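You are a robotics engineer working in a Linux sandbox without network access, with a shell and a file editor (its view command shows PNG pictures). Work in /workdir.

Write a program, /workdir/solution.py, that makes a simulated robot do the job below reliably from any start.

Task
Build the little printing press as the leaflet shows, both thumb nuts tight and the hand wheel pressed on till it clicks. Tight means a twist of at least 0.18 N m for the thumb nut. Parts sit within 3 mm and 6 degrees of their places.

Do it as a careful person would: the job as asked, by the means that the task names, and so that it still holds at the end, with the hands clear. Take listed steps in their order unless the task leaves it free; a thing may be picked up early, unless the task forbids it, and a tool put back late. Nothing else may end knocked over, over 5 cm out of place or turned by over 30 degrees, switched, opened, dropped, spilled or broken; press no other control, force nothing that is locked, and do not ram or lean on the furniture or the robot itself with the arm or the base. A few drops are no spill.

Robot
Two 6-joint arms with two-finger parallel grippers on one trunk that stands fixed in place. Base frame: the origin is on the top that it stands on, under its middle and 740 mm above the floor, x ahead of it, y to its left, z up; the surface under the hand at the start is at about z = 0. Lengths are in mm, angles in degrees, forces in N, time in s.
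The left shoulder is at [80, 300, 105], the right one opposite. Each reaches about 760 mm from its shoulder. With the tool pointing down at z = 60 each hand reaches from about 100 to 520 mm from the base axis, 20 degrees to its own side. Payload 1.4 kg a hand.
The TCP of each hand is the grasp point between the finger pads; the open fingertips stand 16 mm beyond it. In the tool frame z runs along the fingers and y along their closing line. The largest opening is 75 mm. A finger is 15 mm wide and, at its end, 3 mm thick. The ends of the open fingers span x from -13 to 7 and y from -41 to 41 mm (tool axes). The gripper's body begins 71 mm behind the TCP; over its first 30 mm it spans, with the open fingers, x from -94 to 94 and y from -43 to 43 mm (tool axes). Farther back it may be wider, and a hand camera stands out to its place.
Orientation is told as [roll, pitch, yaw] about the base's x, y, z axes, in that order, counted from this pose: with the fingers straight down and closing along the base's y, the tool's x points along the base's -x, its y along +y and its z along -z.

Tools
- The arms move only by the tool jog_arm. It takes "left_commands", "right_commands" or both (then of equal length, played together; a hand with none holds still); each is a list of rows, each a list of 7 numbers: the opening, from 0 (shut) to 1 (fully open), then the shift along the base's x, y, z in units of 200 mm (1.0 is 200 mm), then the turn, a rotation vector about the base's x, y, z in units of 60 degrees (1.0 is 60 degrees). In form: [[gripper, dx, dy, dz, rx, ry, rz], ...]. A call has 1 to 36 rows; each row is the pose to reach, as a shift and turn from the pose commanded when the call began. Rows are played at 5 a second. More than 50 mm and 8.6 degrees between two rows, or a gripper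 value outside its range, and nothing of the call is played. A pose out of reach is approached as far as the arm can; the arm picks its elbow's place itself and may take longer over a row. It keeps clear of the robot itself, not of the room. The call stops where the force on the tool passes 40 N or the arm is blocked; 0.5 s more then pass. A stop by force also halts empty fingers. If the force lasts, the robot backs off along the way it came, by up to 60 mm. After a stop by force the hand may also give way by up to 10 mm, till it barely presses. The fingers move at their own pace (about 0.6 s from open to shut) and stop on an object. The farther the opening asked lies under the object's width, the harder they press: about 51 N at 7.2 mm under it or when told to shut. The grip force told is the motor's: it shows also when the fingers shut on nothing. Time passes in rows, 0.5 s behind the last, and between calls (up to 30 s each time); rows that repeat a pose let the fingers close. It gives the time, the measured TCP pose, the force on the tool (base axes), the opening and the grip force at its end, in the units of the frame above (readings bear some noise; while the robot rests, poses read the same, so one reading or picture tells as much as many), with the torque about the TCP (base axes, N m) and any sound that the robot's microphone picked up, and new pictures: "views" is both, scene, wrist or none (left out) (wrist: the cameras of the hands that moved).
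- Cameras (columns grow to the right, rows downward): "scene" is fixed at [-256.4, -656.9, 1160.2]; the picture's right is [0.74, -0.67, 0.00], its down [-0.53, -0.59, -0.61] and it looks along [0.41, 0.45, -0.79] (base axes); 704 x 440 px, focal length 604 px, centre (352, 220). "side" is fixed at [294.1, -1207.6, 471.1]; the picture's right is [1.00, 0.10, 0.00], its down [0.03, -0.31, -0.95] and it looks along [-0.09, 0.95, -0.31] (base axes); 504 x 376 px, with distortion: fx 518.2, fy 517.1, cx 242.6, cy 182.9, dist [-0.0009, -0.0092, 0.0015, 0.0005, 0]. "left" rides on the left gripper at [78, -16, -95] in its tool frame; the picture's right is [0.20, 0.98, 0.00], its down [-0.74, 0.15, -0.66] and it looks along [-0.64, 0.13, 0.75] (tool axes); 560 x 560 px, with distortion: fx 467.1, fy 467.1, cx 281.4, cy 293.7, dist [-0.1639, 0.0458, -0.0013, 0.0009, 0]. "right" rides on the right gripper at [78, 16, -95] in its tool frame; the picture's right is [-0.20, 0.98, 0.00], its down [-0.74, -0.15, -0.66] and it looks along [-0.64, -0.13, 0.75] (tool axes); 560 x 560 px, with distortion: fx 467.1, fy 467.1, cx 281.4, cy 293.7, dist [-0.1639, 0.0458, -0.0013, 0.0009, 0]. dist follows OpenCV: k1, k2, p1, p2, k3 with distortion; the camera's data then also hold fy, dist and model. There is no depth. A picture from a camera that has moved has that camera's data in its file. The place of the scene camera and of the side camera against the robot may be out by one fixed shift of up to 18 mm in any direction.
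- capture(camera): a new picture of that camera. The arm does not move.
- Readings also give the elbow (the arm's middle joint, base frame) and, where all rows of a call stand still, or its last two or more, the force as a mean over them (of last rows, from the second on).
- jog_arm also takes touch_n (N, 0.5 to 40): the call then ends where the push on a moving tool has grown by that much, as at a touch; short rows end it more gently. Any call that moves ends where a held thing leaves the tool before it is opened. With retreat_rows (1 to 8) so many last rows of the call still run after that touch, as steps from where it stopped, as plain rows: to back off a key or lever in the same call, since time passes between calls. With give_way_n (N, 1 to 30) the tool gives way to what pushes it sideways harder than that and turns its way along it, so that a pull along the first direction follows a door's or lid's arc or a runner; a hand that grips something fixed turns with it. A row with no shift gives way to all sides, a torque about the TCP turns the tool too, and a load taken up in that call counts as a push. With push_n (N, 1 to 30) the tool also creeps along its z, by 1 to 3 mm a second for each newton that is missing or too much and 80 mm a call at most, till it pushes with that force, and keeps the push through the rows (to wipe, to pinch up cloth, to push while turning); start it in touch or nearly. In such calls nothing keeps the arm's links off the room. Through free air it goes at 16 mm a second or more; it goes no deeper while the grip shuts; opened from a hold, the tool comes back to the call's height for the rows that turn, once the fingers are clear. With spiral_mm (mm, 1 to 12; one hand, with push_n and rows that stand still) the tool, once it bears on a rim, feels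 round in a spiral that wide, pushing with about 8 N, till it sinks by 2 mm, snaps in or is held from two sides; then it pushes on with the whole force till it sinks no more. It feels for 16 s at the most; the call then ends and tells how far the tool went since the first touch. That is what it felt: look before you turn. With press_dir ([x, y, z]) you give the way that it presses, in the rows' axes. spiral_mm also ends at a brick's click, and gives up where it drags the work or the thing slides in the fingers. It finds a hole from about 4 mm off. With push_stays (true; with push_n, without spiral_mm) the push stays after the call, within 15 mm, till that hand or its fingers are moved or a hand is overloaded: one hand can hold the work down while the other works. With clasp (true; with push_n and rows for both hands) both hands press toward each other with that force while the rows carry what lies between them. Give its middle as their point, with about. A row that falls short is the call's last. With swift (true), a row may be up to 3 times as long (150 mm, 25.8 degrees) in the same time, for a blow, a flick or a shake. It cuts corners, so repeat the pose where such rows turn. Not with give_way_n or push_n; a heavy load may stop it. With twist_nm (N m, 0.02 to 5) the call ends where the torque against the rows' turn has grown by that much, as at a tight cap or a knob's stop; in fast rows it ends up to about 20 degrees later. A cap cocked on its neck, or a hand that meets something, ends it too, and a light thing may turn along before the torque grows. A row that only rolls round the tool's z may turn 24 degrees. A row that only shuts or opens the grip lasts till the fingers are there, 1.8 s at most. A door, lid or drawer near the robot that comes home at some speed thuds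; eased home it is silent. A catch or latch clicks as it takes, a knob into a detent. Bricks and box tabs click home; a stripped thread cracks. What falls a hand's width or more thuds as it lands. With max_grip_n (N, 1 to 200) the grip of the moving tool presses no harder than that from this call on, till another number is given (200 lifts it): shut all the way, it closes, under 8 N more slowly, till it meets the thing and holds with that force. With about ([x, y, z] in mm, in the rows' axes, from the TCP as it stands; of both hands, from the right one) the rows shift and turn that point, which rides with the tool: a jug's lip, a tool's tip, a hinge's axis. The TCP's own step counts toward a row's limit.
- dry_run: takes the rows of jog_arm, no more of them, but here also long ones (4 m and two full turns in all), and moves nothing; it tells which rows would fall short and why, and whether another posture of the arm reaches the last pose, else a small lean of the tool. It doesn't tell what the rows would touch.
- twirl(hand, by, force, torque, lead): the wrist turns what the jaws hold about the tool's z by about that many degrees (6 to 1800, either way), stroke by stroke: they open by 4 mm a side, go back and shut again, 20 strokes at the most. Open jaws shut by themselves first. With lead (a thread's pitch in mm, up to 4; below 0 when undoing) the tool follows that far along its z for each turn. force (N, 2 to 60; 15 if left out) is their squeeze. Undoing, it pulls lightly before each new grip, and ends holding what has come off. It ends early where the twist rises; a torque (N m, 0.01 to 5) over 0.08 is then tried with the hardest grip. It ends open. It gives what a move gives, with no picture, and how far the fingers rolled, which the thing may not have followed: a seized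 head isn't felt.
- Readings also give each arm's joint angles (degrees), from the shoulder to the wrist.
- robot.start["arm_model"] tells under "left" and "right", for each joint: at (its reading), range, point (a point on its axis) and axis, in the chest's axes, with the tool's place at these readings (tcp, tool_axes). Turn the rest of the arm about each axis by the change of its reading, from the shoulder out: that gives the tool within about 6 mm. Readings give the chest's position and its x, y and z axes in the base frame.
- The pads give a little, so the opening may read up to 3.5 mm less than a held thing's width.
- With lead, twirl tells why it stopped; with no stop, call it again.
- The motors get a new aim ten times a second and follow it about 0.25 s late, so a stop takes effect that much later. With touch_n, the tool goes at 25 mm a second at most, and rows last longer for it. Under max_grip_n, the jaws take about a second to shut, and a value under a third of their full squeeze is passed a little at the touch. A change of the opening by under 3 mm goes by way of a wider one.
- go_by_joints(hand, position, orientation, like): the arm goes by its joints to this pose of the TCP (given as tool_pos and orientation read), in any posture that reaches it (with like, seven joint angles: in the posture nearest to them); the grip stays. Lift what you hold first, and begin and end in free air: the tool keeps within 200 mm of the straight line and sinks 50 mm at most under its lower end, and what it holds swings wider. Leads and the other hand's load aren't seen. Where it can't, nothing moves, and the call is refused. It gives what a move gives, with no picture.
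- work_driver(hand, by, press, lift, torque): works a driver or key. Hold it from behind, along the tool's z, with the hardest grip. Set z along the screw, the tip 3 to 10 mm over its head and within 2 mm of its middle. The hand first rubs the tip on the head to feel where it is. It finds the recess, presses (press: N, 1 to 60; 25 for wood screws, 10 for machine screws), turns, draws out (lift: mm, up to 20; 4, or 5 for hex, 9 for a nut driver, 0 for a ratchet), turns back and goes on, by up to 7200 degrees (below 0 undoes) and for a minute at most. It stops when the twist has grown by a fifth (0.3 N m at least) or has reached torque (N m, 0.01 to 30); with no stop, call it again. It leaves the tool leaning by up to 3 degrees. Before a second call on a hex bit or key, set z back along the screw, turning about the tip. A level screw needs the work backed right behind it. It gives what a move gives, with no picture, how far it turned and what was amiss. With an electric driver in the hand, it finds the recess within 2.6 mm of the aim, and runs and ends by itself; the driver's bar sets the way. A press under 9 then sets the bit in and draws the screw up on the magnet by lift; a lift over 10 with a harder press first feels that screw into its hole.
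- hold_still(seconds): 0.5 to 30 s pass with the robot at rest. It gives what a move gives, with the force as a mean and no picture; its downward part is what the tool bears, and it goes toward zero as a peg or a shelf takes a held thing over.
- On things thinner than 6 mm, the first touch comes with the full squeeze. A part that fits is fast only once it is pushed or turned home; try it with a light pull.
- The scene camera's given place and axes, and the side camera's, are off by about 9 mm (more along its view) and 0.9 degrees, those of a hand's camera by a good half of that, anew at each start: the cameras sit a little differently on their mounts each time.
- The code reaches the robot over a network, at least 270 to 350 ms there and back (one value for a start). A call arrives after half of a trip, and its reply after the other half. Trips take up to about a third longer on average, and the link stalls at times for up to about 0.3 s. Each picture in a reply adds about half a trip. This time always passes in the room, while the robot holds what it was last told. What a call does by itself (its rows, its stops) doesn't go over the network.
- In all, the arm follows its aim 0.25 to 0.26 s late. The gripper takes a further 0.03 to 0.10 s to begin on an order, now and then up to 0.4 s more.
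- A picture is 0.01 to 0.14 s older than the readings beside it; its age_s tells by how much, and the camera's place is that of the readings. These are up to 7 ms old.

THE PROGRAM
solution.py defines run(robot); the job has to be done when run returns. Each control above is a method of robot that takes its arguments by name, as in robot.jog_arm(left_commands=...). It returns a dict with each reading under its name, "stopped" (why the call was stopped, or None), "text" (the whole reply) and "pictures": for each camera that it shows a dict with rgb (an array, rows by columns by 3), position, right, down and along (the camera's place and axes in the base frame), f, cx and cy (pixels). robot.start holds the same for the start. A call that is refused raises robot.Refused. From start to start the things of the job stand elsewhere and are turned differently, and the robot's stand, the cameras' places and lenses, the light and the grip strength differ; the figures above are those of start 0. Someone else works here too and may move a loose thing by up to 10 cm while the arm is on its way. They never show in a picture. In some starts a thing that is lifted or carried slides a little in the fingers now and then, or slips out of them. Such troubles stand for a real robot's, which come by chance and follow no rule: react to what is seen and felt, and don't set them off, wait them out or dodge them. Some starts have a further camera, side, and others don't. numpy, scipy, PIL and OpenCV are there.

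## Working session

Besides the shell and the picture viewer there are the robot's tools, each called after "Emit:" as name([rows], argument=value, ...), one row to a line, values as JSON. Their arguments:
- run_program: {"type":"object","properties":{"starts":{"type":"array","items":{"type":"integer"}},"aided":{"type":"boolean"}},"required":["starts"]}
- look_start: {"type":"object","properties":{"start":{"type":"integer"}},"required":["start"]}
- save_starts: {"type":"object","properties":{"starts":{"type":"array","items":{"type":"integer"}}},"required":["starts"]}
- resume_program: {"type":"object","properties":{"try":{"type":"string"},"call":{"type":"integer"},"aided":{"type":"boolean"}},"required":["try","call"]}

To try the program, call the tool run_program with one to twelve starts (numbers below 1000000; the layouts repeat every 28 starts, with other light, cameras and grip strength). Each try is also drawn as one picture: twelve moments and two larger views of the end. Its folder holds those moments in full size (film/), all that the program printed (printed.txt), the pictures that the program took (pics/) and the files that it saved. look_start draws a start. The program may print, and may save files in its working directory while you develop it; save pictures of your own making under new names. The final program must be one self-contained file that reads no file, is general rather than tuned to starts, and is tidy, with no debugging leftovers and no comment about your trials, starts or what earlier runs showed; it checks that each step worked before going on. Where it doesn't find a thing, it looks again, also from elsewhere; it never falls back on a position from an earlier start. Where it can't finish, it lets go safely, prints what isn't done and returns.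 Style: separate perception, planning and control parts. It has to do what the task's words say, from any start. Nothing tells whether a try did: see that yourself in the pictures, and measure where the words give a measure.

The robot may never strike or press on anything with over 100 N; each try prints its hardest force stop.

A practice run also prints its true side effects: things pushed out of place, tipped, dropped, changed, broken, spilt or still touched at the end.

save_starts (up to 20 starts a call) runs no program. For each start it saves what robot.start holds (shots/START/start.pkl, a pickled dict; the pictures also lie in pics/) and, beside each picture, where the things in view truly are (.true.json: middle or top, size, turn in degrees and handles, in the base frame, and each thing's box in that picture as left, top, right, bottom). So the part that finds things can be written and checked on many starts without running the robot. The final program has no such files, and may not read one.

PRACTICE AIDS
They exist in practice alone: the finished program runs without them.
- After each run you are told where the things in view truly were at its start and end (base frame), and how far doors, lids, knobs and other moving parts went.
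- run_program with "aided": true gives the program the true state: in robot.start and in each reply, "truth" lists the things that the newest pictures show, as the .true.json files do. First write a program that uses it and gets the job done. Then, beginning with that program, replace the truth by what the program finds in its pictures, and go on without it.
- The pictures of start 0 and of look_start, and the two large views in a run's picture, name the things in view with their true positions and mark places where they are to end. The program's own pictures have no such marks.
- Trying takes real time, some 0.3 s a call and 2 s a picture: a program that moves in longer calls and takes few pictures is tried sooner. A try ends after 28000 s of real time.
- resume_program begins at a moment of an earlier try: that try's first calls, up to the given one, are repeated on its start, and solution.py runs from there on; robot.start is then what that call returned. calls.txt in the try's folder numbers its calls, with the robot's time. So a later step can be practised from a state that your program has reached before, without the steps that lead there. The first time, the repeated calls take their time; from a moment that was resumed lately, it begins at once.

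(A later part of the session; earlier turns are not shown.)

```bash
cd /workdir && cat src/p16*.py src/p20*.py
```

```text
# =============================================================================
# The parts of the press, and the robot's own body
# =============================================================================
# The frame's x runs along the rollers, toward the hand wheel; its name plate faces -y.

POST_X, STUD_Y, POST_TOP, STUD_TOP = 46.0, 21.0, 118.0, 134.0
BOTH = (-1, 1)
SAME = (np.eye(4),)
HALF_TURN = (np.eye(4), turn(Z, 180))


@dataclass
class Grip:
    """A place for the pads: its middle, the closing line, and how far the fingertips pass it."""
    point: tuple
    across: np.ndarray
    width: float
    leads: tuple
    cost: float = 0.0


@dataclass(eq=False)
class Kind:
    """A kind of part. Its seats are poses in the frame, reached along the direction opposite to way_out."""
    name: str
    shape: Shape
    colour: str
    grips: list
    seats: list = ()
    entry: float = 0.0              # distance from the seat at which it first has to be in line
    close_fit: float = None         # distance from the seat at which the close fit begins
    drop: float = 4.0               # distance from the seat at which it may be let go
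    floor: float = 1.5              # how far the fingertips stay above the ground, over any chocks
    alike: tuple = HALF_TURN        # turns that leave it as it is
    round_about: np.ndarray = None
    ups: tuple = (Z,)               # its axes that can point up when it rests, the usual one first
    way_out: np.ndarray = field(default_factory=Z.copy)

    @property
    def middle(self):
        return (self.shape.low + self.shape.high) / 2

    @property
    def radius(self):
        return float(np.linalg.norm(self.shape.corners - self.middle, axis=1).max())

    @cached_property
    def symmetries(self):
        rolls = SAME if self.round_about is None else [turn(self.round_about, a) for a in range(0, 360, 15)]
        return np.array([roll @ t for roll in rolls for t in self.alike])

    def standing(self, up):
        """Its pose when it rests at the origin with this axis up."""
        t = pose(rotation=swing(up, Z))
        middle, lowest = apply(t, self.middle), apply(t, self.shape.corners)[:, 2].min()
        return shift(-middle[0], -middle[1], -lowest) @ t

    def nearest(self, t, reference):
        """Pose t, turned in a way that leaves the part as it is, as near as can be to the reference."""
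        options = [t @ s for s in self.alike]
        if self.round_about is not None:
            axes = [o[:3, :3] @ self.round_about for o in options]
            options = [pose(o[:3, 3], swing(reference[:3, :3] @ self.round_about, axis) @ reference[:3, :3])
                       for o, axis in zip(options, axes)]
        return min(options, key=lambda o: gap(o, reference)[1])


def frame_shape():
    solids = [box(69.7, 64.8, (0, 11.8), 2.0, "teal"), box(31, (-65.3, -64), (1, 11), 0, "yellow")]
    for a in BOTH:
        x = (a * POST_X - 5.9, a * POST_X + 5.9)
        solids += [box(x, 31.8, (11, 23.8), 0.3, "teal"), box(31.7, (a * 47.4, a * 56.6), (49.6, 57), 1.0)]
        for b in BOTH:
            solids += [box(x, (b * 8.5, b * 31.8), (12, POST_TOP), 1.6, "teal"),
                       cylinder(2, 2.85, (117, 133.7 if a != b else 123.7), (a * POST_X, b * STUD_Y), 0.7),
                       cylinder(2, 3.9, (11, 50), (a * 25, b * 52))]
    return Shape(solids, step=3.0)


def bearing_solids(height, paint):
    """An H section with a notch for the shaft in its top."""
    floor, solids = height - 11, []
    for x, y in (((-9.4, -6.5), 13.9), ((6.5, 9.4), 13.9), ((-6.5, 6.5), 7.9)):
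        solids.append(box(x, y, (0, floor), 0.2, paint))
        ear = np.array([(5.4, floor), (y, floor), (y, height), (7.45, height), (5.4, height - 5)])
        solids += [prism(0, ear * (s, 1), x, 0.2, paint) for s in BOTH]
    return solids


def brass_shape():
    lips = [prism(2, np.array([(6.5, 7.9), (-6.5, 7.9), (6.5, 13)]) * s, (22.7, 22.9), 0, "yellow") for s in BOTH]
    return Shape(bearing_solids(22.9, "yellow") + lips, step=1.0)


def white_shape():
    return Shape([s.moved(shift(z=39.9) @ turn(X, 180)) for s in bearing_solids(39.9, "white")], step=1.2)


def roller_shape(shaft_end, paint):
    return Shape([cylinder(0, 16, (-35.6, 35.6), bevel=2.0, paint=paint),
                  cylinder(0, 5, (-57.6, shaft_end), bevel=0.8)], step=2.0)


def bed_shape():
    handles = [box(21.8, (s * 83.2, s * 94.9), (5.7, 21.7), 1.5, "black") for s in BOTH]
    return Shape([box(38.9, 94.9, (0, 5.7), 0.8)] + handles, step=2.5)


def bridge_shape():
    bars = [box((s * 36.6, s * 55.4), 31.9, (0, 7.8), 0.3, "teal") for s in BOTH]
    holes = [edge for a in BOTH for b in BOTH for level, facing in ((0, -1), (7.8, 1))
             for edge in rim(2, 3.75, level, facing, (a * POST_X, b * STUD_Y))]
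    return Shape(bars + [box(36.6, 12.9, (0, 7.8), 0.3, "teal")], holes, step=2.0)


def nut_shape():
    return Shape([cylinder(2, 12.7, (5.6, 15.7), bevel=0.9, paint="yellow"), cylinder(2, 7.2, (0, 6), paint="yellow")],
                 rim(2, 3.35, 15.7, 1) + rim(2, 3.35, 0, -1), step=1.0)


def wheel_shape():
    lobes = np.vstack([circle(28, sides=8)] + [circle(27.2, sides=8, phase=s * 8) for s in BOTH])
    return Shape([prism(0, lobes, (7.9, 24.5), 2.0, "red"), cylinder(0, 11, (0, 9), bevel=0.3, paint="red")],
                 rim(0, 5.25, 0, -1))


FRAME = Kind("frame", frame_shape(), "teal",
             [Grip((a * POST_X, b * STUD_Y, 104), X, 12, (14,)) for a in BOTH for b in BOTH], alike=SAME)
BRASS = Kind("brass bearing", brass_shape(), "yellow",
             [Grip((0, 0, 13), X, 19, (7, 9)), Grip((0, 0, 12), Y, 28, (7,), 1.5), Grip((0, 0, 12), Z, 23, (7,), 3)],
             [shift(s * POST_X, 0, 24) for s in BOTH], entry=94, close_fit=94, drop=30, ups=(Z, X, Y, -Z))
STEEL = Kind("steel roller", roller_shape(57.6, "steel"), "steel",
             [Grip((x, 0, 0), Y, 32, (7, 9), abs(x) / 6) for x in (0, 5, -5)],
             [shift(z=41)], entry=82, close_fit=21, drop=15, floor=7, round_about=X)
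BED = Kind("bed", bed_shape(), "black", [Grip((0, 89, 15), Y, 12, (7,))], [shift(z=57)], entry=61, close_fit=61)
PAD = Kind("felt pad", Shape([box(27.9, 64.9, (0, 3.7), 0.5, "red")], step=2.5), "red",
           [Grip((0, y, 2), X, 56, (4, 1), y / 30) for y in (0, 15, 25, 35, 45)], [shift(z=63)], entry=55, drop=6,
           alike=HALF_TURN + tuple(shift(z=3.7) @ turn(a, 180) for a in (X, Y)))
BLACK = Kind("black roller", roller_shape(77.6, "black"), "black",
             [Grip((x, 0, 0), Y, 32, (7, 9), abs(x) / 10) for x in (0, 8, -8, 16, -16)],
             [shift(z=83)], entry=40, floor=7, alike=SAME, round_about=X)
WHITE = Kind("white bearing", white_shape(), "white",
             [Grip((0, 0, 31), X, 19, (4, 7)), Grip((0, 0, 22), X, 19, (6,), 1), Grip((0, 0, 30), Y, 28, (6, 9), 1.5)],
             [shift(s * POST_X, 0, 77.5) for s in BOTH], entry=40.5, close_fit=40.5, drop=12, ups=(Z, X, Y, -Z))
BRIDGE = Kind("bridge", bridge_shape(), "teal", [Grip((0, 0, 4), Y, 26, (7, 2.5))], [shift(z=POST_TOP)], entry=16, close_fit=16,
              alike=HALF_TURN + tuple(shift(z=7.8) @ turn(a, 180) for a in (X, Y)))
NUT = Kind("thumb nut", nut_shape(), "yellow", [Grip((0, 0, 11), Y, 25, (5,))],
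           [shift(s * POST_X, -s * STUD_Y, 126) for s in BOTH], entry=8, close_fit=8, alike=SAME, round_about=Z, ups=(Z, -Z, X))
WHEEL = Kind("hand wheel", wheel_shape(), "red", [Grip((16, 0, 0), Y, 53, (8, 5))], [shift(57, 0, 83)], entry=21, close_fit=21,
             floor=10, alike=SAME, round_about=X, ups=(Z, -X), way_out=X)
STOCK = {FRAME: 1, BRIDGE: 1, PAD: 1, WHEEL: 1, NUT: 2, BRASS: 2, BLACK: 1, BED: 1, STEEL: 1, WHITE: 2}


def finger_solids(side, opening):
    """One finger in the tool frame, as three pieces from its tip to its root."""
    levels = [(15.9, (-7.6, 5.1), (0.3, 3.3)), (-12.5, (-28.8, 6.4), (0.3, 7.3)), (-50, (-63.1, 5.8), (3.0, 24.2)),
              (-70, (-105, 6.5), (0.3, 27))]
    rings = [[(x, side * (y + opening / 2), z) for x in xs for y in ys] for z, xs, ys in levels]
    return [Solid(a + b, 0.4) for a, b in zip(rings, rings[1:])]


FINGERS = {side: Shape(finger_solids(side, 0.0)) for side in BOTH}
FINGERTIPS = {side: Shape(FINGERS[side].solids[:1], step=50, grain=3.5) for side in BOTH}
FINGER_ROOTS = {side: Shape(FINGERS[side].solids[1:], step=50, grain=6.0) for side in BOTH}
PALM = Shape([box((-96, 8), 43, (-100, -71))], step=50, grain=7.0)
HAND_BACK = Shape([cylinder(2, 32, (-200, -95), (-44, 0)), box((64, 106), 36, (-126, -82)),
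                   box((-20, 80), 30, (-136, -108))], step=50, grain=11.0)
ARM_LINKS = {1: Shape([box(34, 40, (-30, 295))], step=50),
             2: Shape([box((-90, 30), 40, (-30, 50)), box((-90, -30), 32, (0, 280))], step=50),
             3: Shape([box((-80, 35), 36, (-35, 110))], step=50)}
ARM_BALLS = {2: [(-60, 0, z) for z in range(40, 250, 35)], 3: [(0, 0, 0), (0, 0, 74), (-45, 0, 74)]}
ARM_BALL_RADIUS = 40.0
ARM_FOOT = Shape([cylinder(2, 44, (-105, 30)), box(38, 102, (-105, -99))], step=50)
MAST = Shape([cylinder(2, 53, (0, 55)), cylinder(2, 45, (0, 115)),
              cylinder(2, 25, (0, 600)).moved(shift(z=100) @ turn(Y, -20))], step=50)
TABLE = Shape([box(600, 600, (-20, 0))], step=1000)


def finger_pieces(tool, opening):
    return [(FINGERS[side], tool @ shift(y=side * opening / 2)) for side in BOTH]


def hand_pieces(tool, opening):
    pieces = [(PALM, tool), (HAND_BACK, tool)]
    return pieces + [(part[side], tool @ shift(y=side * opening / 2))
                     for part in (FINGERTIPS, FINGER_ROOTS) for side in BOTH]
# =============================================================================
# PERCEPTION: pictures and the grid of the work board
# =============================================================================

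GRID_PITCH = 50.0
BOARD_TOP = 6.0


class Picture:
    """One picture, its lens and the camera's pose (right, down, along) in the world."""

    def __init__(self, data):
        self.rgb = np.ascontiguousarray(data["rgb"])
        self.height, self.width = self.rgb.shape[:2]
        self.focal = np.array([data["f"], data.get("fy", data["f"])], float)
        self.centre = np.array([data["cx"], data["cy"]], float) - 0.5
        self.dist = np.array(data.get("dist", np.zeros(5)), float)
        axes = np.array([data["right"], data["down"], data["along"]], float).T
        self.pose = pose(data["position"], nearest_rotation(axes))
        self.blocked = np.zeros((self.height, self.width), bool)
        self.occluders = []

    @property
    def smooth(self):
        return smoothed(self)

    @property
    def log(self):
        return np.log(self.smooth + 10)

    def pixels(self, points):
        """Pixels of points given in the camera's frame; far outside for those not in view."""
        z = np.maximum(points[..., 2], 1e-3)
        x, y = points[..., 0] / z, points[..., 1] / z
        k1, k2, p1, p2, k3 = self.dist
        r2 = np.minimum(x * x + y * y, 4.0)
        s = 1 + r2 * (k1 + r2 * (k2 + r2 * k3))
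        u = x * s + 2 * p1 * x * y + p2 * (r2 + 2 * x * x)
        v = y * s + p1 * (r2 + 2 * y * y) + 2 * p2 * x * y
        return np.clip(np.stack([u, v], -1) * self.focal + self.centre, -5000, 5000)

    def project(self, points):
        return self.pixels(apply(inverse(self.pose), points))

    def rays(self, pixels):
        """Rays in the camera's frame, with z = 1."""
        k = np.array([[self.focal[0], 0, self.centre[0]], [0, self.focal[1], self.centre[1]], [0, 0, 1]])
        flat = np.asarray(pixels, float).reshape(-1, 1, 2)
        xy = cv2.undistortPointsIter(flat, k, self.dist, None, None, (cv2.TERM_CRITERIA_COUNT, 12, 0))
        return np.c_[xy.reshape(-1, 2), np.ones(len(flat))]

    def on_level(self, pixels, z):
        """Where the rays through these pixels meet the level plane at height z."""
        d = self.rays(pixels) @ self.pose[:3, :3].T
        return self.pose[:3, 3] + d * ((z - self.pose[2, 3]) / np.minimum(d[:, 2], -1e-3))[:, None]

    def silhouette(self, shape, t, paint=None):
        """The pixels that a shape covers, or its solids of one paint."""
        mask = np.zeros((self.height, self.width), np.uint8)
        for solid in shape.solids:
            if paint in (None, solid.paint):
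                ends = np.array([edge[:2] for edge in solid.edges])
                points = apply(inverse(self.pose) @ t, np.vstack([ends[:, 0], ends[:, 1], ends.mean(1)]))
                if points[:, 2].min() > 10:
                    cv2.fillConvexPoly(mask, cv2.convexHull(self.pixels(points).round().astype(np.int32)), 1)
        return mask

    def frames(self, pixels, margin):
        return ((pixels >= margin) & (pixels <= np.array([self.width, self.height]) - 1 - margin)).all(-1)

    def sees(self, pixels, margin=3):
        u, v = np.moveaxis(np.clip(pixels.round().astype(int), 0, [self.width - 1, self.height - 1]), -1, 0)
        return self.frames(pixels, margin) & ~self.blocked[v, u]


@lru_cache(maxsize=6)
def smoothed(picture):
    return cv2.GaussianBlur(picture.rgb.astype(np.float32), (0, 0), 0.7)


def sample(image, pixels):
    """Bilinear values of an image at an array of pixels."""
    flat = pixels.reshape(-1, 2).astype(np.float32)
    rows = len(flat) // 1000 + 1
    grid = np.zeros((rows * 1000, 2), np.float32)
    grid[:len(flat)] = flat
    out = cv2.remap(image, grid.reshape(rows, 1000, 2), None, cv2.INTER_LINEAR, borderMode=cv2.BORDER_REPLICATE)
    return out.reshape((rows * 1000,) + image.shape[2:])[:len(flat)].reshape(pixels.shape[:-1] + image.shape[2:])


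def grid_line_points(picture):
    """Middles of thin, slightly bright lines on an even ground: rays, and normals of their sight planes."""
    log = picture.log
    grey = cv2.GaussianBlur(log.mean(2), (0, 0), 0.9)
    gy, gx = np.gradient(grey)
    gxy, gxx = np.gradient(gx)
    gyy = np.gradient(gy, axis=0)
    a, b, c = (cv2.GaussianBlur(g, (0, 0), 0.8) for g in (gxx, gxy, gyy))
    strength = np.hypot((a - c) / 2, b) - (a + c) / 2
    floor = max(3.5 * np.median(np.abs(a - c)), 0.0012)
    across = 0.5 * np.arctan2(-2 * cv2.GaussianBlur(b, (0, 0), 2.0), cv2.GaussianBlur(c - a, (0, 0), 2.0))
    nx, ny = np.cos(across), np.sin(across)
    step = (gx * nx + gy * ny) / np.maximum(-(gxx * nx * nx + 2 * gxy * nx * ny + gyy * ny * ny), 1e-5)
    v, u = np.nonzero((strength > floor) & (np.abs(step) < 0.6) & ~picture.blocked)
    if len(u) < 50:
        return np.zeros((0, 3)), np.zeros((0, 3))
    normal = np.c_[nx[v, u], ny[v, u]]
    points = np.c_[u, v] + normal * step[v, u, None]
    middle, one, other = (sample(log, points + normal * d) for d in (0, 5, -5))
    rise = (middle - (one + other) / 2).mean(1)
    even = np.abs(one - other).max(1) < 0.03 + 0.5 * rise
    plain = np.ptp(one, axis=1) < 0.5
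    keep = even & plain & (rise > 0.015) & (rise < 0.45) & picture.sees(points, 6)
    mask = np.zeros(grey.shape, np.uint8)
    mask[v[keep], u[keep]] = 1
    _, labels, stats, _ = cv2.connectedComponentsWithStats(cv2.dilate(mask, np.ones((2, 2), np.uint8)))
    keep &= stats[labels[v, u], 2:4].max(1) >= 12
    if keep.sum() < 50:
        return np.zeros((0, 3)), np.zeros((0, 3))
    points, along = points[keep], normal[keep] @ [[0, 1], [-1, 0]]
    rays = picture.rays(points)
    return rays, unit(np.cross(rays, picture.rays(points + along)))


def locate_on_grid(lines, guess, rough):
    """The camera's pose over the grid (whose lines lie at whole pitches, at z = 0), or None.

    Returns the pose and the 6 x 6 information of its shift and turn.
    """
    rays, planes = lines
    if len(rays) < 150:
        return None
    t = guess.copy()
    for width in (0.16, 0.1, 0.06, 0.04, 0.03, 0.03) if rough else ():
        n = planes @ t[:3, :3].T
        axis = np.eye(3)[np.argmin(np.abs(n[:, :2]), 1)]
        miss = (n * axis).sum(1)
        w = np.exp(-(miss / width) ** 2) * ((rays @ t[2, :3]) < -0.35)
        j = np.cross(n, axis)
        t[:3, :3] = exp_so3(np.linalg.solve((j.T * w) @ j + 0.3 * np.eye(3), -(j.T * w) @ miss)) @ t[:3, :3]
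    n = planes @ t[:3, :3].T
    d = rays @ t[:3, :3].T
    keep = (np.abs(n[:, :2]).min(1) < 0.11) & (unit(d)[:, 2] < -0.33)
    if keep.sum() < 150:
        return None
    rays, d, across = rays[keep], d[keep], 1 - np.argmin(np.abs(n[keep, :2]), 1)
    index = np.arange(len(rays))
    if rough:
        heights = t[2, 3] + np.arange(-30, 30.1, 1.0)
        waves = np.exp(2j * np.pi / GRID_PITCH * heights[:, None] * (-d[index, across] / d[:, 2]))
        sums = np.stack([waves[:, across == k].sum(1) for k in (0, 1)], 1)
        best = np.argmax(np.abs(sums).sum(1) * (1 - 0.15 * ((heights - t[2, 3]) / 30) ** 2))
        t[2, 3] = heights[best]
        t[:2, 3] += wrap(-np.angle(sums[best]) * GRID_PITCH / (2 * np.pi) - t[:2, 3], GRID_PITCH)
    for width in (16, 10, 6, 4, 2.5, 1.5, 1.0, 0.8, 0.8):
        d = rays @ t[:3, :3].T
        depth = -t[2, 3] / np.minimum(d[:, 2], -1e-3)
        miss = wrap(t[across, 3] + depth * d[index, across], GRID_PITCH)
        slope = np.eye(3)[across] - np.outer(d[index, across] / d[:, 2], Z)
        per_pixel = depth * np.linalg.norm(slope @ t[:3, :2], axis=1) / 467
        j = np.c_[slope, np.cross(d * depth[:, None], slope)] / per_pixel[:, None]
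        miss = miss / per_pixel
        w = 1 / (1 + (miss / width) ** 2) ** 2
        info = (j.T * w) @ j
        t = displaced(t, np.linalg.solve(info + np.diag([0.05] * 3 + [2000] * 3), -(j.T * w) @ miss))
    good = np.abs(miss) < 0.8
    cell = np.round((t[across, 3] + depth * d[index, across]) / GRID_PITCH)
    counts = [(np.unique(cell[good & (across == k)], return_counts=True)[1] >= 25).sum() for k in (0, 1)]
    if min(counts) < 2 or sum(counts) < 5 or good.sum() < 200 or good.mean() < 0.3:
        return None
    return t, info * min(1.0, 300 / good.sum())
```

```bash
cd /workdir && cat src/p30*.py src/p40*.py src/p50*.py src/p60*.py
```

```text
# =============================================================================
# PERCEPTION: what an arm's readings mean in the world
# =============================================================================
# The world frame lies along the board's grid, near the base frame, with z = 0 on the table.

RADIANS = np.r_[1, 1, 1, [np.pi / 180] * 3]
JOINT_PLAY = np.radians(0.15)


def carried(frame, target):
    """How shifts and turns (degrees) along the axes of a frame displace a target pose."""
    r = frame[:3, :3]
    lever = np.cross(r.T, target[:3, 3] - frame[:3, 3]).T
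    return np.block([[r, lever], [np.zeros((3, 3)), r]]) * RADIANS


@dataclass
class Sighting:
    """A camera pose measured on the grid, with the joint readings that belong to it."""
    q: np.ndarray
    play: np.ndarray
    pose: np.ndarray
    noise: np.ndarray


class Calibration:
    """The base pose, joint zeros, sag, play and camera mount of one arm."""

    BASE, ZERO, SAG, PLAY, MOUNT = (slice(k, k + 6) for k in range(0, 30, 6))
    MEAN = np.r_[0, 0, 0, 0, -0.8, 0, np.zeros(6), 0, 0.03, 0.04, 0.2, 0.4, 0, -0.14, [-0.03] * 5, np.zeros(6)]
    SPREAD = np.r_[40, 40, 2.5, 0.3, 0.5, 4, 0.01, 0.7, 0.7, 3.5, 2, 3, 0.001, 0.03, 0.03, 0.1, 0.2, 0.001,
                   0.05, [0.03] * 5, 3.5, 3.5, 9, 0.4, 0.4, 0.4]
    SCATTER = np.diag((np.r_[[0.35] * 3, [0.07] * 3] * RADIANS) ** 2)

    def __init__(self, hand, nominal_mount):
        self.hand, self.nominal_mount = hand, nominal_mount
        self.finger_sighting = None
        self.forget()

    def forget(self):
        self.values, self.covariance, self.sightings = self.MEAN.copy(), np.diag(self.SPREAD ** 2), []

    @property
    def base(self):
        foot = pose(arm_base(self.hand))
        return foot @ twist(self.values[self.BASE] * RADIANS) @ inverse(foot)

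    @property
    def mount(self):
        return self.nominal_mount @ twist(self.values[self.MOUNT] * RADIANS)

    def joint_errors(self, q, play):
        torques = gravity_torques(link_poses(self.hand, q))
        return np.radians(self.values[self.ZERO] + self.values[self.SAG] * torques + self.values[self.PLAY] * play)

    def links(self, q, play=0.0):
        """The true poses of the links at the joint readings q."""
        return self.base @ np.array(link_poses(self.hand, q + self.joint_errors(q, play)))

    def tool(self, q, play=0.0):
        return self.links(q, play)[-1] @ pose(TCP_OFFSET)

    def joints(self, tool):
        """The joint readings at which the tool has this true pose (or these, roughly)."""
        q = backward(self.hand, inverse(self.base) @ tool)
        if q.ndim > 1 or np.isnan(q).any():
            return q - np.radians(self.values[self.ZERO])
        return q - self.joint_errors(q - np.radians(self.values[self.ZERO]), 0.0)

    def camera(self, q, play):
        """The camera's pose and its slopes by the calibration's values."""
        links = self.links(q, play)
        camera = links[-1] @ pose(TCP_OFFSET) @ self.mount
        joints = np.stack([carried(link, camera)[:, 3:] @ axis for link, axis in zip(links, JOINT_AXES)], 1)
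        foot = carried(pose(apply(self.base, arm_base(self.hand))), camera)
        return camera, np.hstack([foot, joints, joints * gravity_torques(links), joints * play,
                                  carried(camera, camera)])

    def refit(self, rounds=1):
        for _ in range(rounds):
            normal, pull = np.diag(self.SPREAD ** -2.0), (self.MEAN - self.values) / self.SPREAD ** 2
            for s in self.sightings:
                camera, slopes = self.camera(s.q, s.play)
                miss, weight = difference(camera, s.pose), np.linalg.inv(s.noise + self.SCATTER)
                if len(self.sightings) > 6:
                    weight = weight / (1 + miss @ weight @ miss / 40)
                normal += slopes.T @ weight @ slopes
                pull += slopes.T @ weight @ miss
            if self.finger_sighting is not None:
                mount, weight = self.finger_sighting
                slopes = carried(self.mount, self.mount)
                normal[self.MOUNT, self.MOUNT] += slopes.T @ weight @ slopes
                pull[self.MOUNT] += slopes.T @ weight @ difference(self.mount, mount)
            self.covariance = np.linalg.inv(normal)
            self.values = self.values + self.covariance @ pull

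    def sight(self, picture, q, play):
        """Measures the camera's pose on the grid, up to whole squares; None if too little of it shows."""
        camera, slopes = self.camera(q, play)
        doubt = np.sqrt(np.diag(slopes @ self.covariance @ slopes.T))
        found = locate_on_grid(grid_line_points(picture), shift(z=-BOARD_TOP) @ camera, doubt[:3].max() > 3)
        if found is None:
            return None
        return Sighting(q, play, shift(z=BOARD_TOP) @ found[0], np.linalg.inv(found[1] + 1e-6 * np.eye(6)))

    def learn(self, sighting):
        """Takes the sighting in if, moved by whole squares, it agrees with what is known."""
        camera, slopes = self.camera(sighting.q, sighting.play)
        weight = np.linalg.inv(slopes @ self.covariance @ slopes.T + sighting.noise + self.SCATTER)
        nearest = np.round((camera - sighting.pose)[:2, 3] / GRID_PITCH)
        options = [shift(*(nearest + step) * GRID_PITCH) @ sighting.pose
                   for step in itertools.product((-1, 0, 1), repeat=2)]
        surprise = [difference(camera, t) @ weight @ difference(camera, t) for t in options]
        if min(surprise) > 60:
            return False
        sighting.pose = options[int(np.argmin(surprise))]
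        self.sightings = self.sightings[:16] + self.sightings[16:][-40:] + [sighting]
        self.refit(3 if len(self.sightings) < 6 else 1)
        return True

    def learn_afresh(self, sightings):
        """Starts from the one sighting that most of the others agree with."""
        def start_from(first):
            self.forget()
            return sum(self.learn(s) for s in sorted(sightings, key=lambda s: np.abs(s.q - first.q).sum()))

        counts = []
        for first in sightings:
            counts.append(start_from(first))
            if counts[-1] >= 0.8 * len(sightings):
                return
        if counts:
            start_from(sightings[int(np.argmax(counts))])

    def move_world(self, squares):
        for s in self.sightings:
            s.pose = shift(*squares * GRID_PITCH) @ s.pose
        self.values[:2] += squares * GRID_PITCH
        self.refit(2)

    def best_pose(self, q, play, sighting):
        """The camera's pose from the readings and the grid together."""
        camera = self.camera(q, play)[0]
        if not any(sighting is s for s in self.sightings):
            return camera
        gain = self.SCATTER @ np.linalg.inv(self.SCATTER + sighting.noise)
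        return displaced(camera, gain @ difference(camera, sighting.pose))


def tie_together(left, right, start):
    """Shifts the right arm's world by whole squares so that both arms agree on it."""
    read = [read_pose(start, c.hand) for c in (left, right)]
    true = [c.tool(backward(c.hand, t))[:3, 3] for c, t in zip((left, right), read)]
    yaw = (left.values[5] + right.values[5]) / 2
    expected = true[0] + apply(turn(Z, yaw), read[1][:3, 3] - read[0][:3, 3])
    right.move_world(np.round((expected - true[1])[:2] / GRID_PITCH))
# =============================================================================
# PERCEPTION: fitting solid models to the edges in pictures
# =============================================================================

@dataclass
class Outline:
    """The points of a model's edges that a picture should show."""
    index: np.ndarray
    points: np.ndarray
    pixels: np.ndarray
    normal: np.ndarray
    slopes: np.ndarray
    contour: np.ndarray


def outline(shape, t, picture, index=None):
    """The visible edge points of a shape at pose t, and how its shift and turn move them across the edge."""
    eye = apply(inverse(t), picture.pose[:3, 3])
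    chosen = index
    if index is None:
        view = unit(eye - shape.points)
        f1, f2 = (view * shape.n1).sum(1), (view * shape.n2).sum(1)
        chosen = np.flatnonzero((f1 * f2 < 0) | (shape.crease & (np.minimum(f1, f2) > 0)))
    points, tangent, n1, n2 = shape.points[chosen], shape.tangent[chosen], shape.n1[chosen], shape.n2[chosen]
    view = unit(eye - points)
    contour = (view * n1).sum(1) * (view * n2).sum(1) < 0
    across = unit(np.cross(tangent, view))
    across *= np.where((across * (n1 + n2)).sum(1) < 0, -1.0, 1.0)[:, None]
    rounded = np.where(contour[:, None], across, unit(n1 + n2)) - (n1 + n2) / (1 + (n1 * n2).sum(1))[:, None]
    world = apply(t, points + shape.bevel[chosen, None] * rounded)
    across, tangent = across @ t[:3, :3].T, tangent @ t[:3, :3].T
    pixels, ahead, aside = picture.project(np.stack([world, world + 0.1 * tangent, world + 0.1 * across]))
    normal = unit((ahead - pixels) @ [[0, 1], [-1, 0]])
    scale = ((aside - pixels) * normal).sum(1) * 10
    normal, scale = normal * np.sign(scale)[:, None], np.abs(scale)
    keep = np.arange(len(chosen))
    if index is None:
        keep = keep[picture.frames(pixels, 4) & (np.abs((view * shape.tangent[chosen]).sum(1)) < 0.97)]
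        keep = keep[~shape.hides(eye, points[keep], -0.15)]
        for other, place, swell in picture.occluders:
            if other is not shape or gap(place, t)[0] > 15:
                local = inverse(place)
                keep = keep[~other.hides(apply(local, picture.pose[:3, 3]), apply(local, world[keep]), swell)]
    slopes = np.c_[across, np.cross(world - t[:3, 3], across)] * scale[:, None]
    return Outline(chosen[keep], world[keep], pixels[keep], normal[keep], slopes[keep], contour[keep])


def edge_peaks(picture, line, reach):
    """The three clearest edges across each outline point: their offsets (pixels) and strengths (0 to 1)."""
    step = 0.5 if reach < 5 else 1.0
    offsets = np.arange(-reach - 1.5 * step, reach + 2 * step, step)
    across = line.pixels[:, None] + offsets[:, None] * line.normal[:, None]
    along = (line.normal @ [[0, 1], [-1, 0]])[:, None]
    profile = sum(sample(picture.smooth, across + d * along) for d in (-1.5, 0, 1.5)) / 3
    change = np.diff(profile, axis=1) / step
    grey = change.mean(2, keepdims=True)
    level = profile.mean((1, 2))[:, None] + 20
    strength = np.sqrt(grey[..., 0] ** 2 + 3 * ((change - grey) ** 2).sum(2)) / level
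    before, here, after = strength[:, :-2], strength[:, 1:-1], strength[:, 2:]
    place = (offsets[1:-2] + step / 2) + step * (after - before) / np.maximum(2 * (2 * here - before - after), 1e-9)
    clear = np.where((here > before) & (here >= after), np.maximum(here - 0.008, 0), 0)
    best = np.argsort(-clear, axis=1)[:, :3]
    clear = np.take_along_axis(clear, best, 1)
    worth = clear / (clear + 0.015) * np.sqrt(clear / (clear[:, :1] + 1e-9))
    return np.where(clear > 0, np.take_along_axis(place, best, 1), 0.0), worth


@dataclass
class Fit:
    """A fitted pose, the share of its outline that the pictures bear out, and its information."""
    pose: np.ndarray
    score: float = 0.0
    support: int = 0
    information: np.ndarray = None

    def doubt(self):
        """Standard deviations of the shift (mm) and the turn (degrees)."""
        return np.sqrt(np.diag(np.linalg.inv(self.information))) / RADIANS


def belief(spread, frame=np.eye(4)):
    """The information of standard deviations (mm, degrees) along and about the axes of a frame."""
    axes = np.kron(np.eye(2), frame[:3, :3])
    return axes @ np.diag((np.asarray(spread, float) * RADIANS) ** -2.0) @ axes.T


def fit_shape(shape, guess, pictures, prior, reaches=(10, 6, 3, 2), expected=None):
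    """Fits a shape's pose to the pictures; the prior is about the expected pose, else about the guess."""
    expected = guess if expected is None else expected
    t, result = guess, Fit(guess, information=prior)
    for reach in reaches:
        lines = [(p, outline(shape, t, p)) for p in pictures]
        lines = [(p, line) for p, line in lines if len(line.index) > 3]
        if not lines:
            return Fit(t, information=prior)
        offsets, worth = (np.vstack(a) for a in zip(*[edge_peaks(p, line, reach) for p, line in lines]))
        slopes = np.vstack([line.slopes for _, line in lines])
        trust = np.concatenate([np.where(line.contour, 1.0, 0.4) for _, line in lines])
        density = min(1.0, 150 * len(lines) / len(slopes))
        step, pull = np.zeros(6), prior @ difference(t, expected)
        for width in reach * np.array([0.8, 0.6, 0.45, 0.35, 0.3]):
            miss = offsets - (slopes @ step)[:, None]
            chance = worth * np.exp(-0.5 * (miss / width) ** 2)
            chance *= (trust / (chance.sum(1) + 0.25))[:, None] * density / (0.3 + width) ** 2
            information = (slopes.T * chance.sum(1)) @ slopes + prior
            step = np.linalg.solve(information, slopes.T @ (chance * offsets).sum(1) + pull)
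        t = displaced(t, step)
        borne = (worth * np.exp(-0.5 * ((offsets - (slopes @ step)[:, None]) / 0.9) ** 2)).max(1)
        result = Fit(t, float(borne @ trust / trust.sum()), len(slopes), information)
    return result


def fit_around(shape, expected, pictures, prior, enough=0.62):
    """Fits from the expected pose and, unless that is borne out well, from starts spread around it."""
    best = fit_shape(shape, expected, pictures, prior)
    if best.score < enough:
        values, axes = np.linalg.eigh(np.linalg.inv(prior) / np.outer(RADIANS, RADIANS) * np.outer(*[[1] * 3 + [0.4] * 3] * 2))
        for value, axis, sign in [(values[k], axes[:, k], s) for k in (-1, -2, -3) for s in (1.3, -1.3)]:
            step = sign * np.sqrt(value) * axis * RADIANS / np.repeat([1, 0.4], 3)
            fit = fit_shape(shape, displaced(expected, step), pictures, prior, (14, 8, 4, 2), expected)
            best = fit if fit.score > best.score + 0.02 else best
    return best
# =============================================================================
# PERCEPTION: the scene
# =============================================================================

@dataclass(eq=False)
class Thing:
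    """One part, where it was last seen, and the seat in the frame that it has been built into."""
    kind: Kind
    pose: np.ndarray
    seat: np.ndarray = None

    @property
    def middle(self):
        return apply(self.pose, self.kind.middle)


class Scene:
    """The parts and what stands around them."""

    def __init__(self):
        self.things, self.fixtures = [], []
        self.board = np.array([[-np.inf] * 2, [np.inf] * 2])

    @property
    def frame(self):
        return next(t for t in self.things if t.kind is FRAME)

    def built(self):
        return [t for t in self.things if t.seat is not None]

    def move_frame(self, t):
        carry = t @ inverse(self.frame.pose)
        for thing in [self.frame] + self.built():
            thing.pose = carry @ thing.pose

    def inside_board(self, points):
        """How far points lie within the board's edge (below 0 outside)."""
        xy = np.asarray(points)[..., :2]
        return np.minimum(xy - self.board[0], self.board[1] - xy).min(-1)

    def ground(self, points):
        return np.where(self.inside_board(points) > 0, BOARD_TOP, 0.0)

    def obstacles(self, without=()):
        return self.fixtures + [(t.kind.shape, t.pose) for t in self.things if t not in without]
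# =============================================================================
# PLANNING: clearance, paths and viewpoints
# =============================================================================

FAR = 30.0
STUD_RADIUS = 3.0


class Obstacles:
    """Placed shapes to keep clear of, with the ground under them if a scene is given."""

    def __init__(self, pieces, scene=None):
        self.scene, self.pieces = scene, [(shape, inverse(t)) for shape, t in pieces]
        corners = [apply(t, shape.corners) for shape, t in pieces]
        self.low = np.array([c.min(0) for c in corners]).reshape(-1, 3)
        self.high = np.array([c.max(0) for c in corners]).reshape(-1, 3)

    def from_points(self, points, limit=FAR):
        """The least distance of the points from any obstacle, up to a limit."""
        low, high = points.min(0), points.max(0)
        if self.scene is not None and low[2] < limit + BOARD_TOP:
            beside = np.maximum(-self.scene.inside_board(points), points[:, 2] - BOARD_TOP)
            limit = min(limit, low[2], beside.min())
        for k in np.flatnonzero(np.maximum(self.low - high, low - self.high).max(1) < max(limit, 0)):
            shape, into = self.pieces[k]
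            local = apply(into, points)
            local = local[np.maximum(shape.low - local, local - shape.high).max(1) < max(limit, 0)]
            if len(local):
                limit = min(limit, shape.distances(local).min())
        return float(limit)

    def from_pieces(self, pieces, limit=FAR):
        """The same for placed shapes; one with a coarse skin keeps a little more distance."""
        for shape, t in pieces:
            slack = max(0.0, 0.6 * shape.grain - STUD_RADIUS)
            limit = self.from_points(apply(t, shape.skin), limit + slack) - slack
        return limit

    def hide(self, eye, points):
        hidden = np.zeros(len(points), bool)
        for shape, into in self.pieces:
            hidden |= shape.hides(apply(into, eye), apply(into, points), 0.0)
        return hidden


def arm_pieces(arm, q):
    """The placed shapes of a whole arm."""
    links = arm.calibration.links(q)
    pieces = [(ARM_LINKS[k], links[k]) for k in ARM_LINKS] + hand_pieces(links[-1] @ pose(TCP_OFFSET), arm.opening)
    return pieces + [(ARM_FOOT, arm.calibration.base @ pose(arm_base(arm.hand)))]


class Room:
    """What one arm has to keep clear of: the scene, the other arm and its own shoulder."""

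    def __init__(self, arm, scene, without=(), other_q=None):
        self.arm = arm
        other = arm_pieces(arm.other, arm.other.q if other_q is None else other_q)
        own_foot = (ARM_FOOT, arm.calibration.base @ pose(arm_base(arm.hand)))
        self.obstacles = Obstacles(scene.obstacles(without) + other + [own_foot], scene)

    def clearance(self, q, opening, load=None, limit=FAR):
        """The least distance of the arm, its hand and a load (shape, pose in the tool) from anything."""
        if joint_margin(q) < 0.5:
            return -FAR
        links = self.arm.calibration.links(q)
        tool = links[-1] @ pose(TCP_OFFSET)
        pieces = hand_pieces(tool, opening) + ([(load[0], tool @ load[1])] if load else [])
        balls = np.vstack([apply(links[k], ARM_BALLS[k]) for k in ARM_BALLS])
        limit = self.obstacles.from_points(balls, limit + ARM_BALL_RADIUS) - ARM_BALL_RADIUS
        return Obstacles([(ARM_LINKS[1], links[1])]).from_pieces(pieces, self.obstacles.from_pieces(pieces, limit))

    def passable(self, path, opening, load, margin):
        """Whether a path keeps the margin, or near its ends as much of it as they have."""
        ends = [self.clearance(q, opening, load, margin) for q in (path[0], path[-1])]
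        steps, lengths = resample(self.arm.hand, path, 14.0)
        for k in np.argsort(np.abs(np.arange(len(steps)) % 4 - 1.5), kind="stable"):
            needed = min(margin, ends[0] - 1 + 0.2 * lengths[k], ends[1] - 1 + 0.2 * (lengths[-1] - lengths[k]))
            if self.clearance(steps[k], opening, load, margin) < needed:
                return False
        return True


def sweep(hand, a, b):
    """Roughly how far the farthest point of the hand travels between two postures."""
    distance, angle = gap(forward(hand, a), forward(hand, b))
    return distance + 2.2 * angle


def resample(hand, path, stride):
    """Postures along a path, about a stride apart, and the way covered up to each."""
    steps, lengths = [path[0]], [0.0]
    for a, b in zip(path, path[1:]):
        length = sweep(hand, a, (a + b) / 2) + sweep(hand, (a + b) / 2, b)
        count = int(length / stride) + 1
        steps += [a + (b - a) * k / count for k in range(1, count + 1)]
        lengths += list(lengths[-1] + length * np.arange(1, count + 1) / count)
    return np.array(steps), np.array(lengths)


def within_limits(q, margin=4.0):
    return np.clip(q, JOINT_LIMITS[0] + np.radians(margin), JOINT_LIMITS[1] - np.radians(margin))


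def raised(hand, q, height):
    """The posture with the tool lifted to a height; it leans and draws in as far as it has to."""
    tool = forward(hand, q)
    inward = np.r_[unit((arm_base(hand) - tool[:3, 3])[:2]), 0]
    for draw in range(0, 300, 25):
        higher = backward(hand, pose(max(0.0, height - tool[2, 3]) * Z + draw * inward) @ tool)
        if not np.isnan(higher).any() and joint_margin(within_limits(higher)) > 1:
            return within_limits(higher)
    return q


def within_reach(arm, tool):
    """The posture for a tool pose; the tool leans outward about its TCP if the wrist demands it."""
    axis = unit(np.cross(tool[:3, 3] - arm_base(arm.hand), Z))
    leans = [displaced(tool, np.r_[0, 0, 0, np.radians(lean) * axis]) for lean in range(0, 30, 2)]
    postures = [arm.calibration.joints(t) for t in leans]
    return next((q for q in postures if joint_margin(q) > 2), within_limits(postures[0], 1.0))


def plan_path(room, start, goal, opening, load=None):
    """Postures that lead from start to goal without touching anything, or None."""
    if np.isnan(goal).any():
        return None
    hand, rng = room.arm.hand, np.random.default_rng(0)
    paths = [[start, goal]] + [[start, raised(hand, start, z), raised(hand, goal, z), goal]
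                               for z in (120, 170, 210, 260, 320)]
    for _ in range(25):
        middle = within_limits((start + goal) / 2 + rng.normal(0, 0.3, 6))
        z = rng.uniform(150, 300)
        paths.append([start, raised(hand, start, z), raised(hand, middle, z), raised(hand, goal, z), goal])
    for margin, count in ((22, 6), (12, 16), (5, len(paths))):
        for path in paths[:count]:
            if room.passable(path, opening, load, margin):
                return path
    return None


def reach_cost(arm, tools):
    """For many tool poses at once: inf out of reach, else the more the nearer a joint is to its limit."""
    margin = joint_margin(arm.calibration.joints(tools))
    into = inverse(arm.calibration.base)
    for corner in ((85, 0, -100), (-80, 0, -85)):
        points = apply(into, tools[..., :3, :3] @ corner + tools[..., :3, 3])
        cramped = np.linalg.norm(points[..., :2] - arm_base(arm.hand)[:2], axis=-1) < 65
        margin = np.where(cramped, -1.0, margin)
    return np.where(margin > 2.5, 5 / np.maximum(margin, 2.5), np.inf)


def shifted(tools, vectors):
    """Many poses, each moved by a vector."""
    moved = np.array(tools)
    moved[..., :3, 3] += vectors
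    return moved


@lru_cache(maxsize=None)
def tool_orientations():
    leans = [np.eye(3)] + [turn(apply(turn(Z, a), X), lean)[:3, :3]
                           for lean in (12, 25, 38, 52) for a in range(0, 360, 30)]
    return np.array([lean @ turn(Z, yaw)[:3, :3] @ TOOL_DOWN for lean in leans for yaw in range(0, 360, 15)])


def plan_views(room, point, distances, direction=Z, shun=(), lowest=0.0, see=None):
    """Postures, the best first, from which the hand's camera shows a point clear of the fingers.

    The camera should lie toward direction from the point and away from the directions in shun;
    the TCP stays above lowest; most of the points in see must be in plain sight.
    """
    arm, mount = room.arm, room.arm.calibration.mount
    rotations = np.tile(tool_orientations(), (len(distances), 1, 1))
    ranges = np.repeat(distances, len(tool_orientations()))
    toward_camera = -rotations @ mount[:3, :3] @ unit((0, -0.24, 1))
    tools = np.tile(np.eye(4), (len(rotations), 1, 1))
    tools[:, :3, :3], tools[:, :3, 3] = rotations, point + toward_camera * ranges[:, None] - rotations @ mount[:3, 3]
    postures = arm.calibration.joints(tools)
    cost = reach_cost(arm, tools) + 6 * (1 - toward_camera @ unit(direction)) + 2.5 * np.abs(np.log(ranges / distances[0]))
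    cost += 0.25 * np.nan_to_num(np.abs(postures - arm.q).sum(1))
    for earlier in shun:
        cost += 4 * np.exp((toward_camera @ unit(earlier) - 1) / 0.12)
    cost[(tools[:, 2, 3] < lowest) | (toward_camera[:, 2] < 0.3)] = np.inf
    for k in np.argsort(cost)[:min(400, np.isfinite(cost).sum())]:
        if see is None or room.obstacles.hide(apply(tools[k], mount[:3, 3]), see).mean() < 0.3:
            if room.clearance(postures[k], MAX_OPENING, limit=16) > 15:
                yield postures[k], float(cost[k])
```

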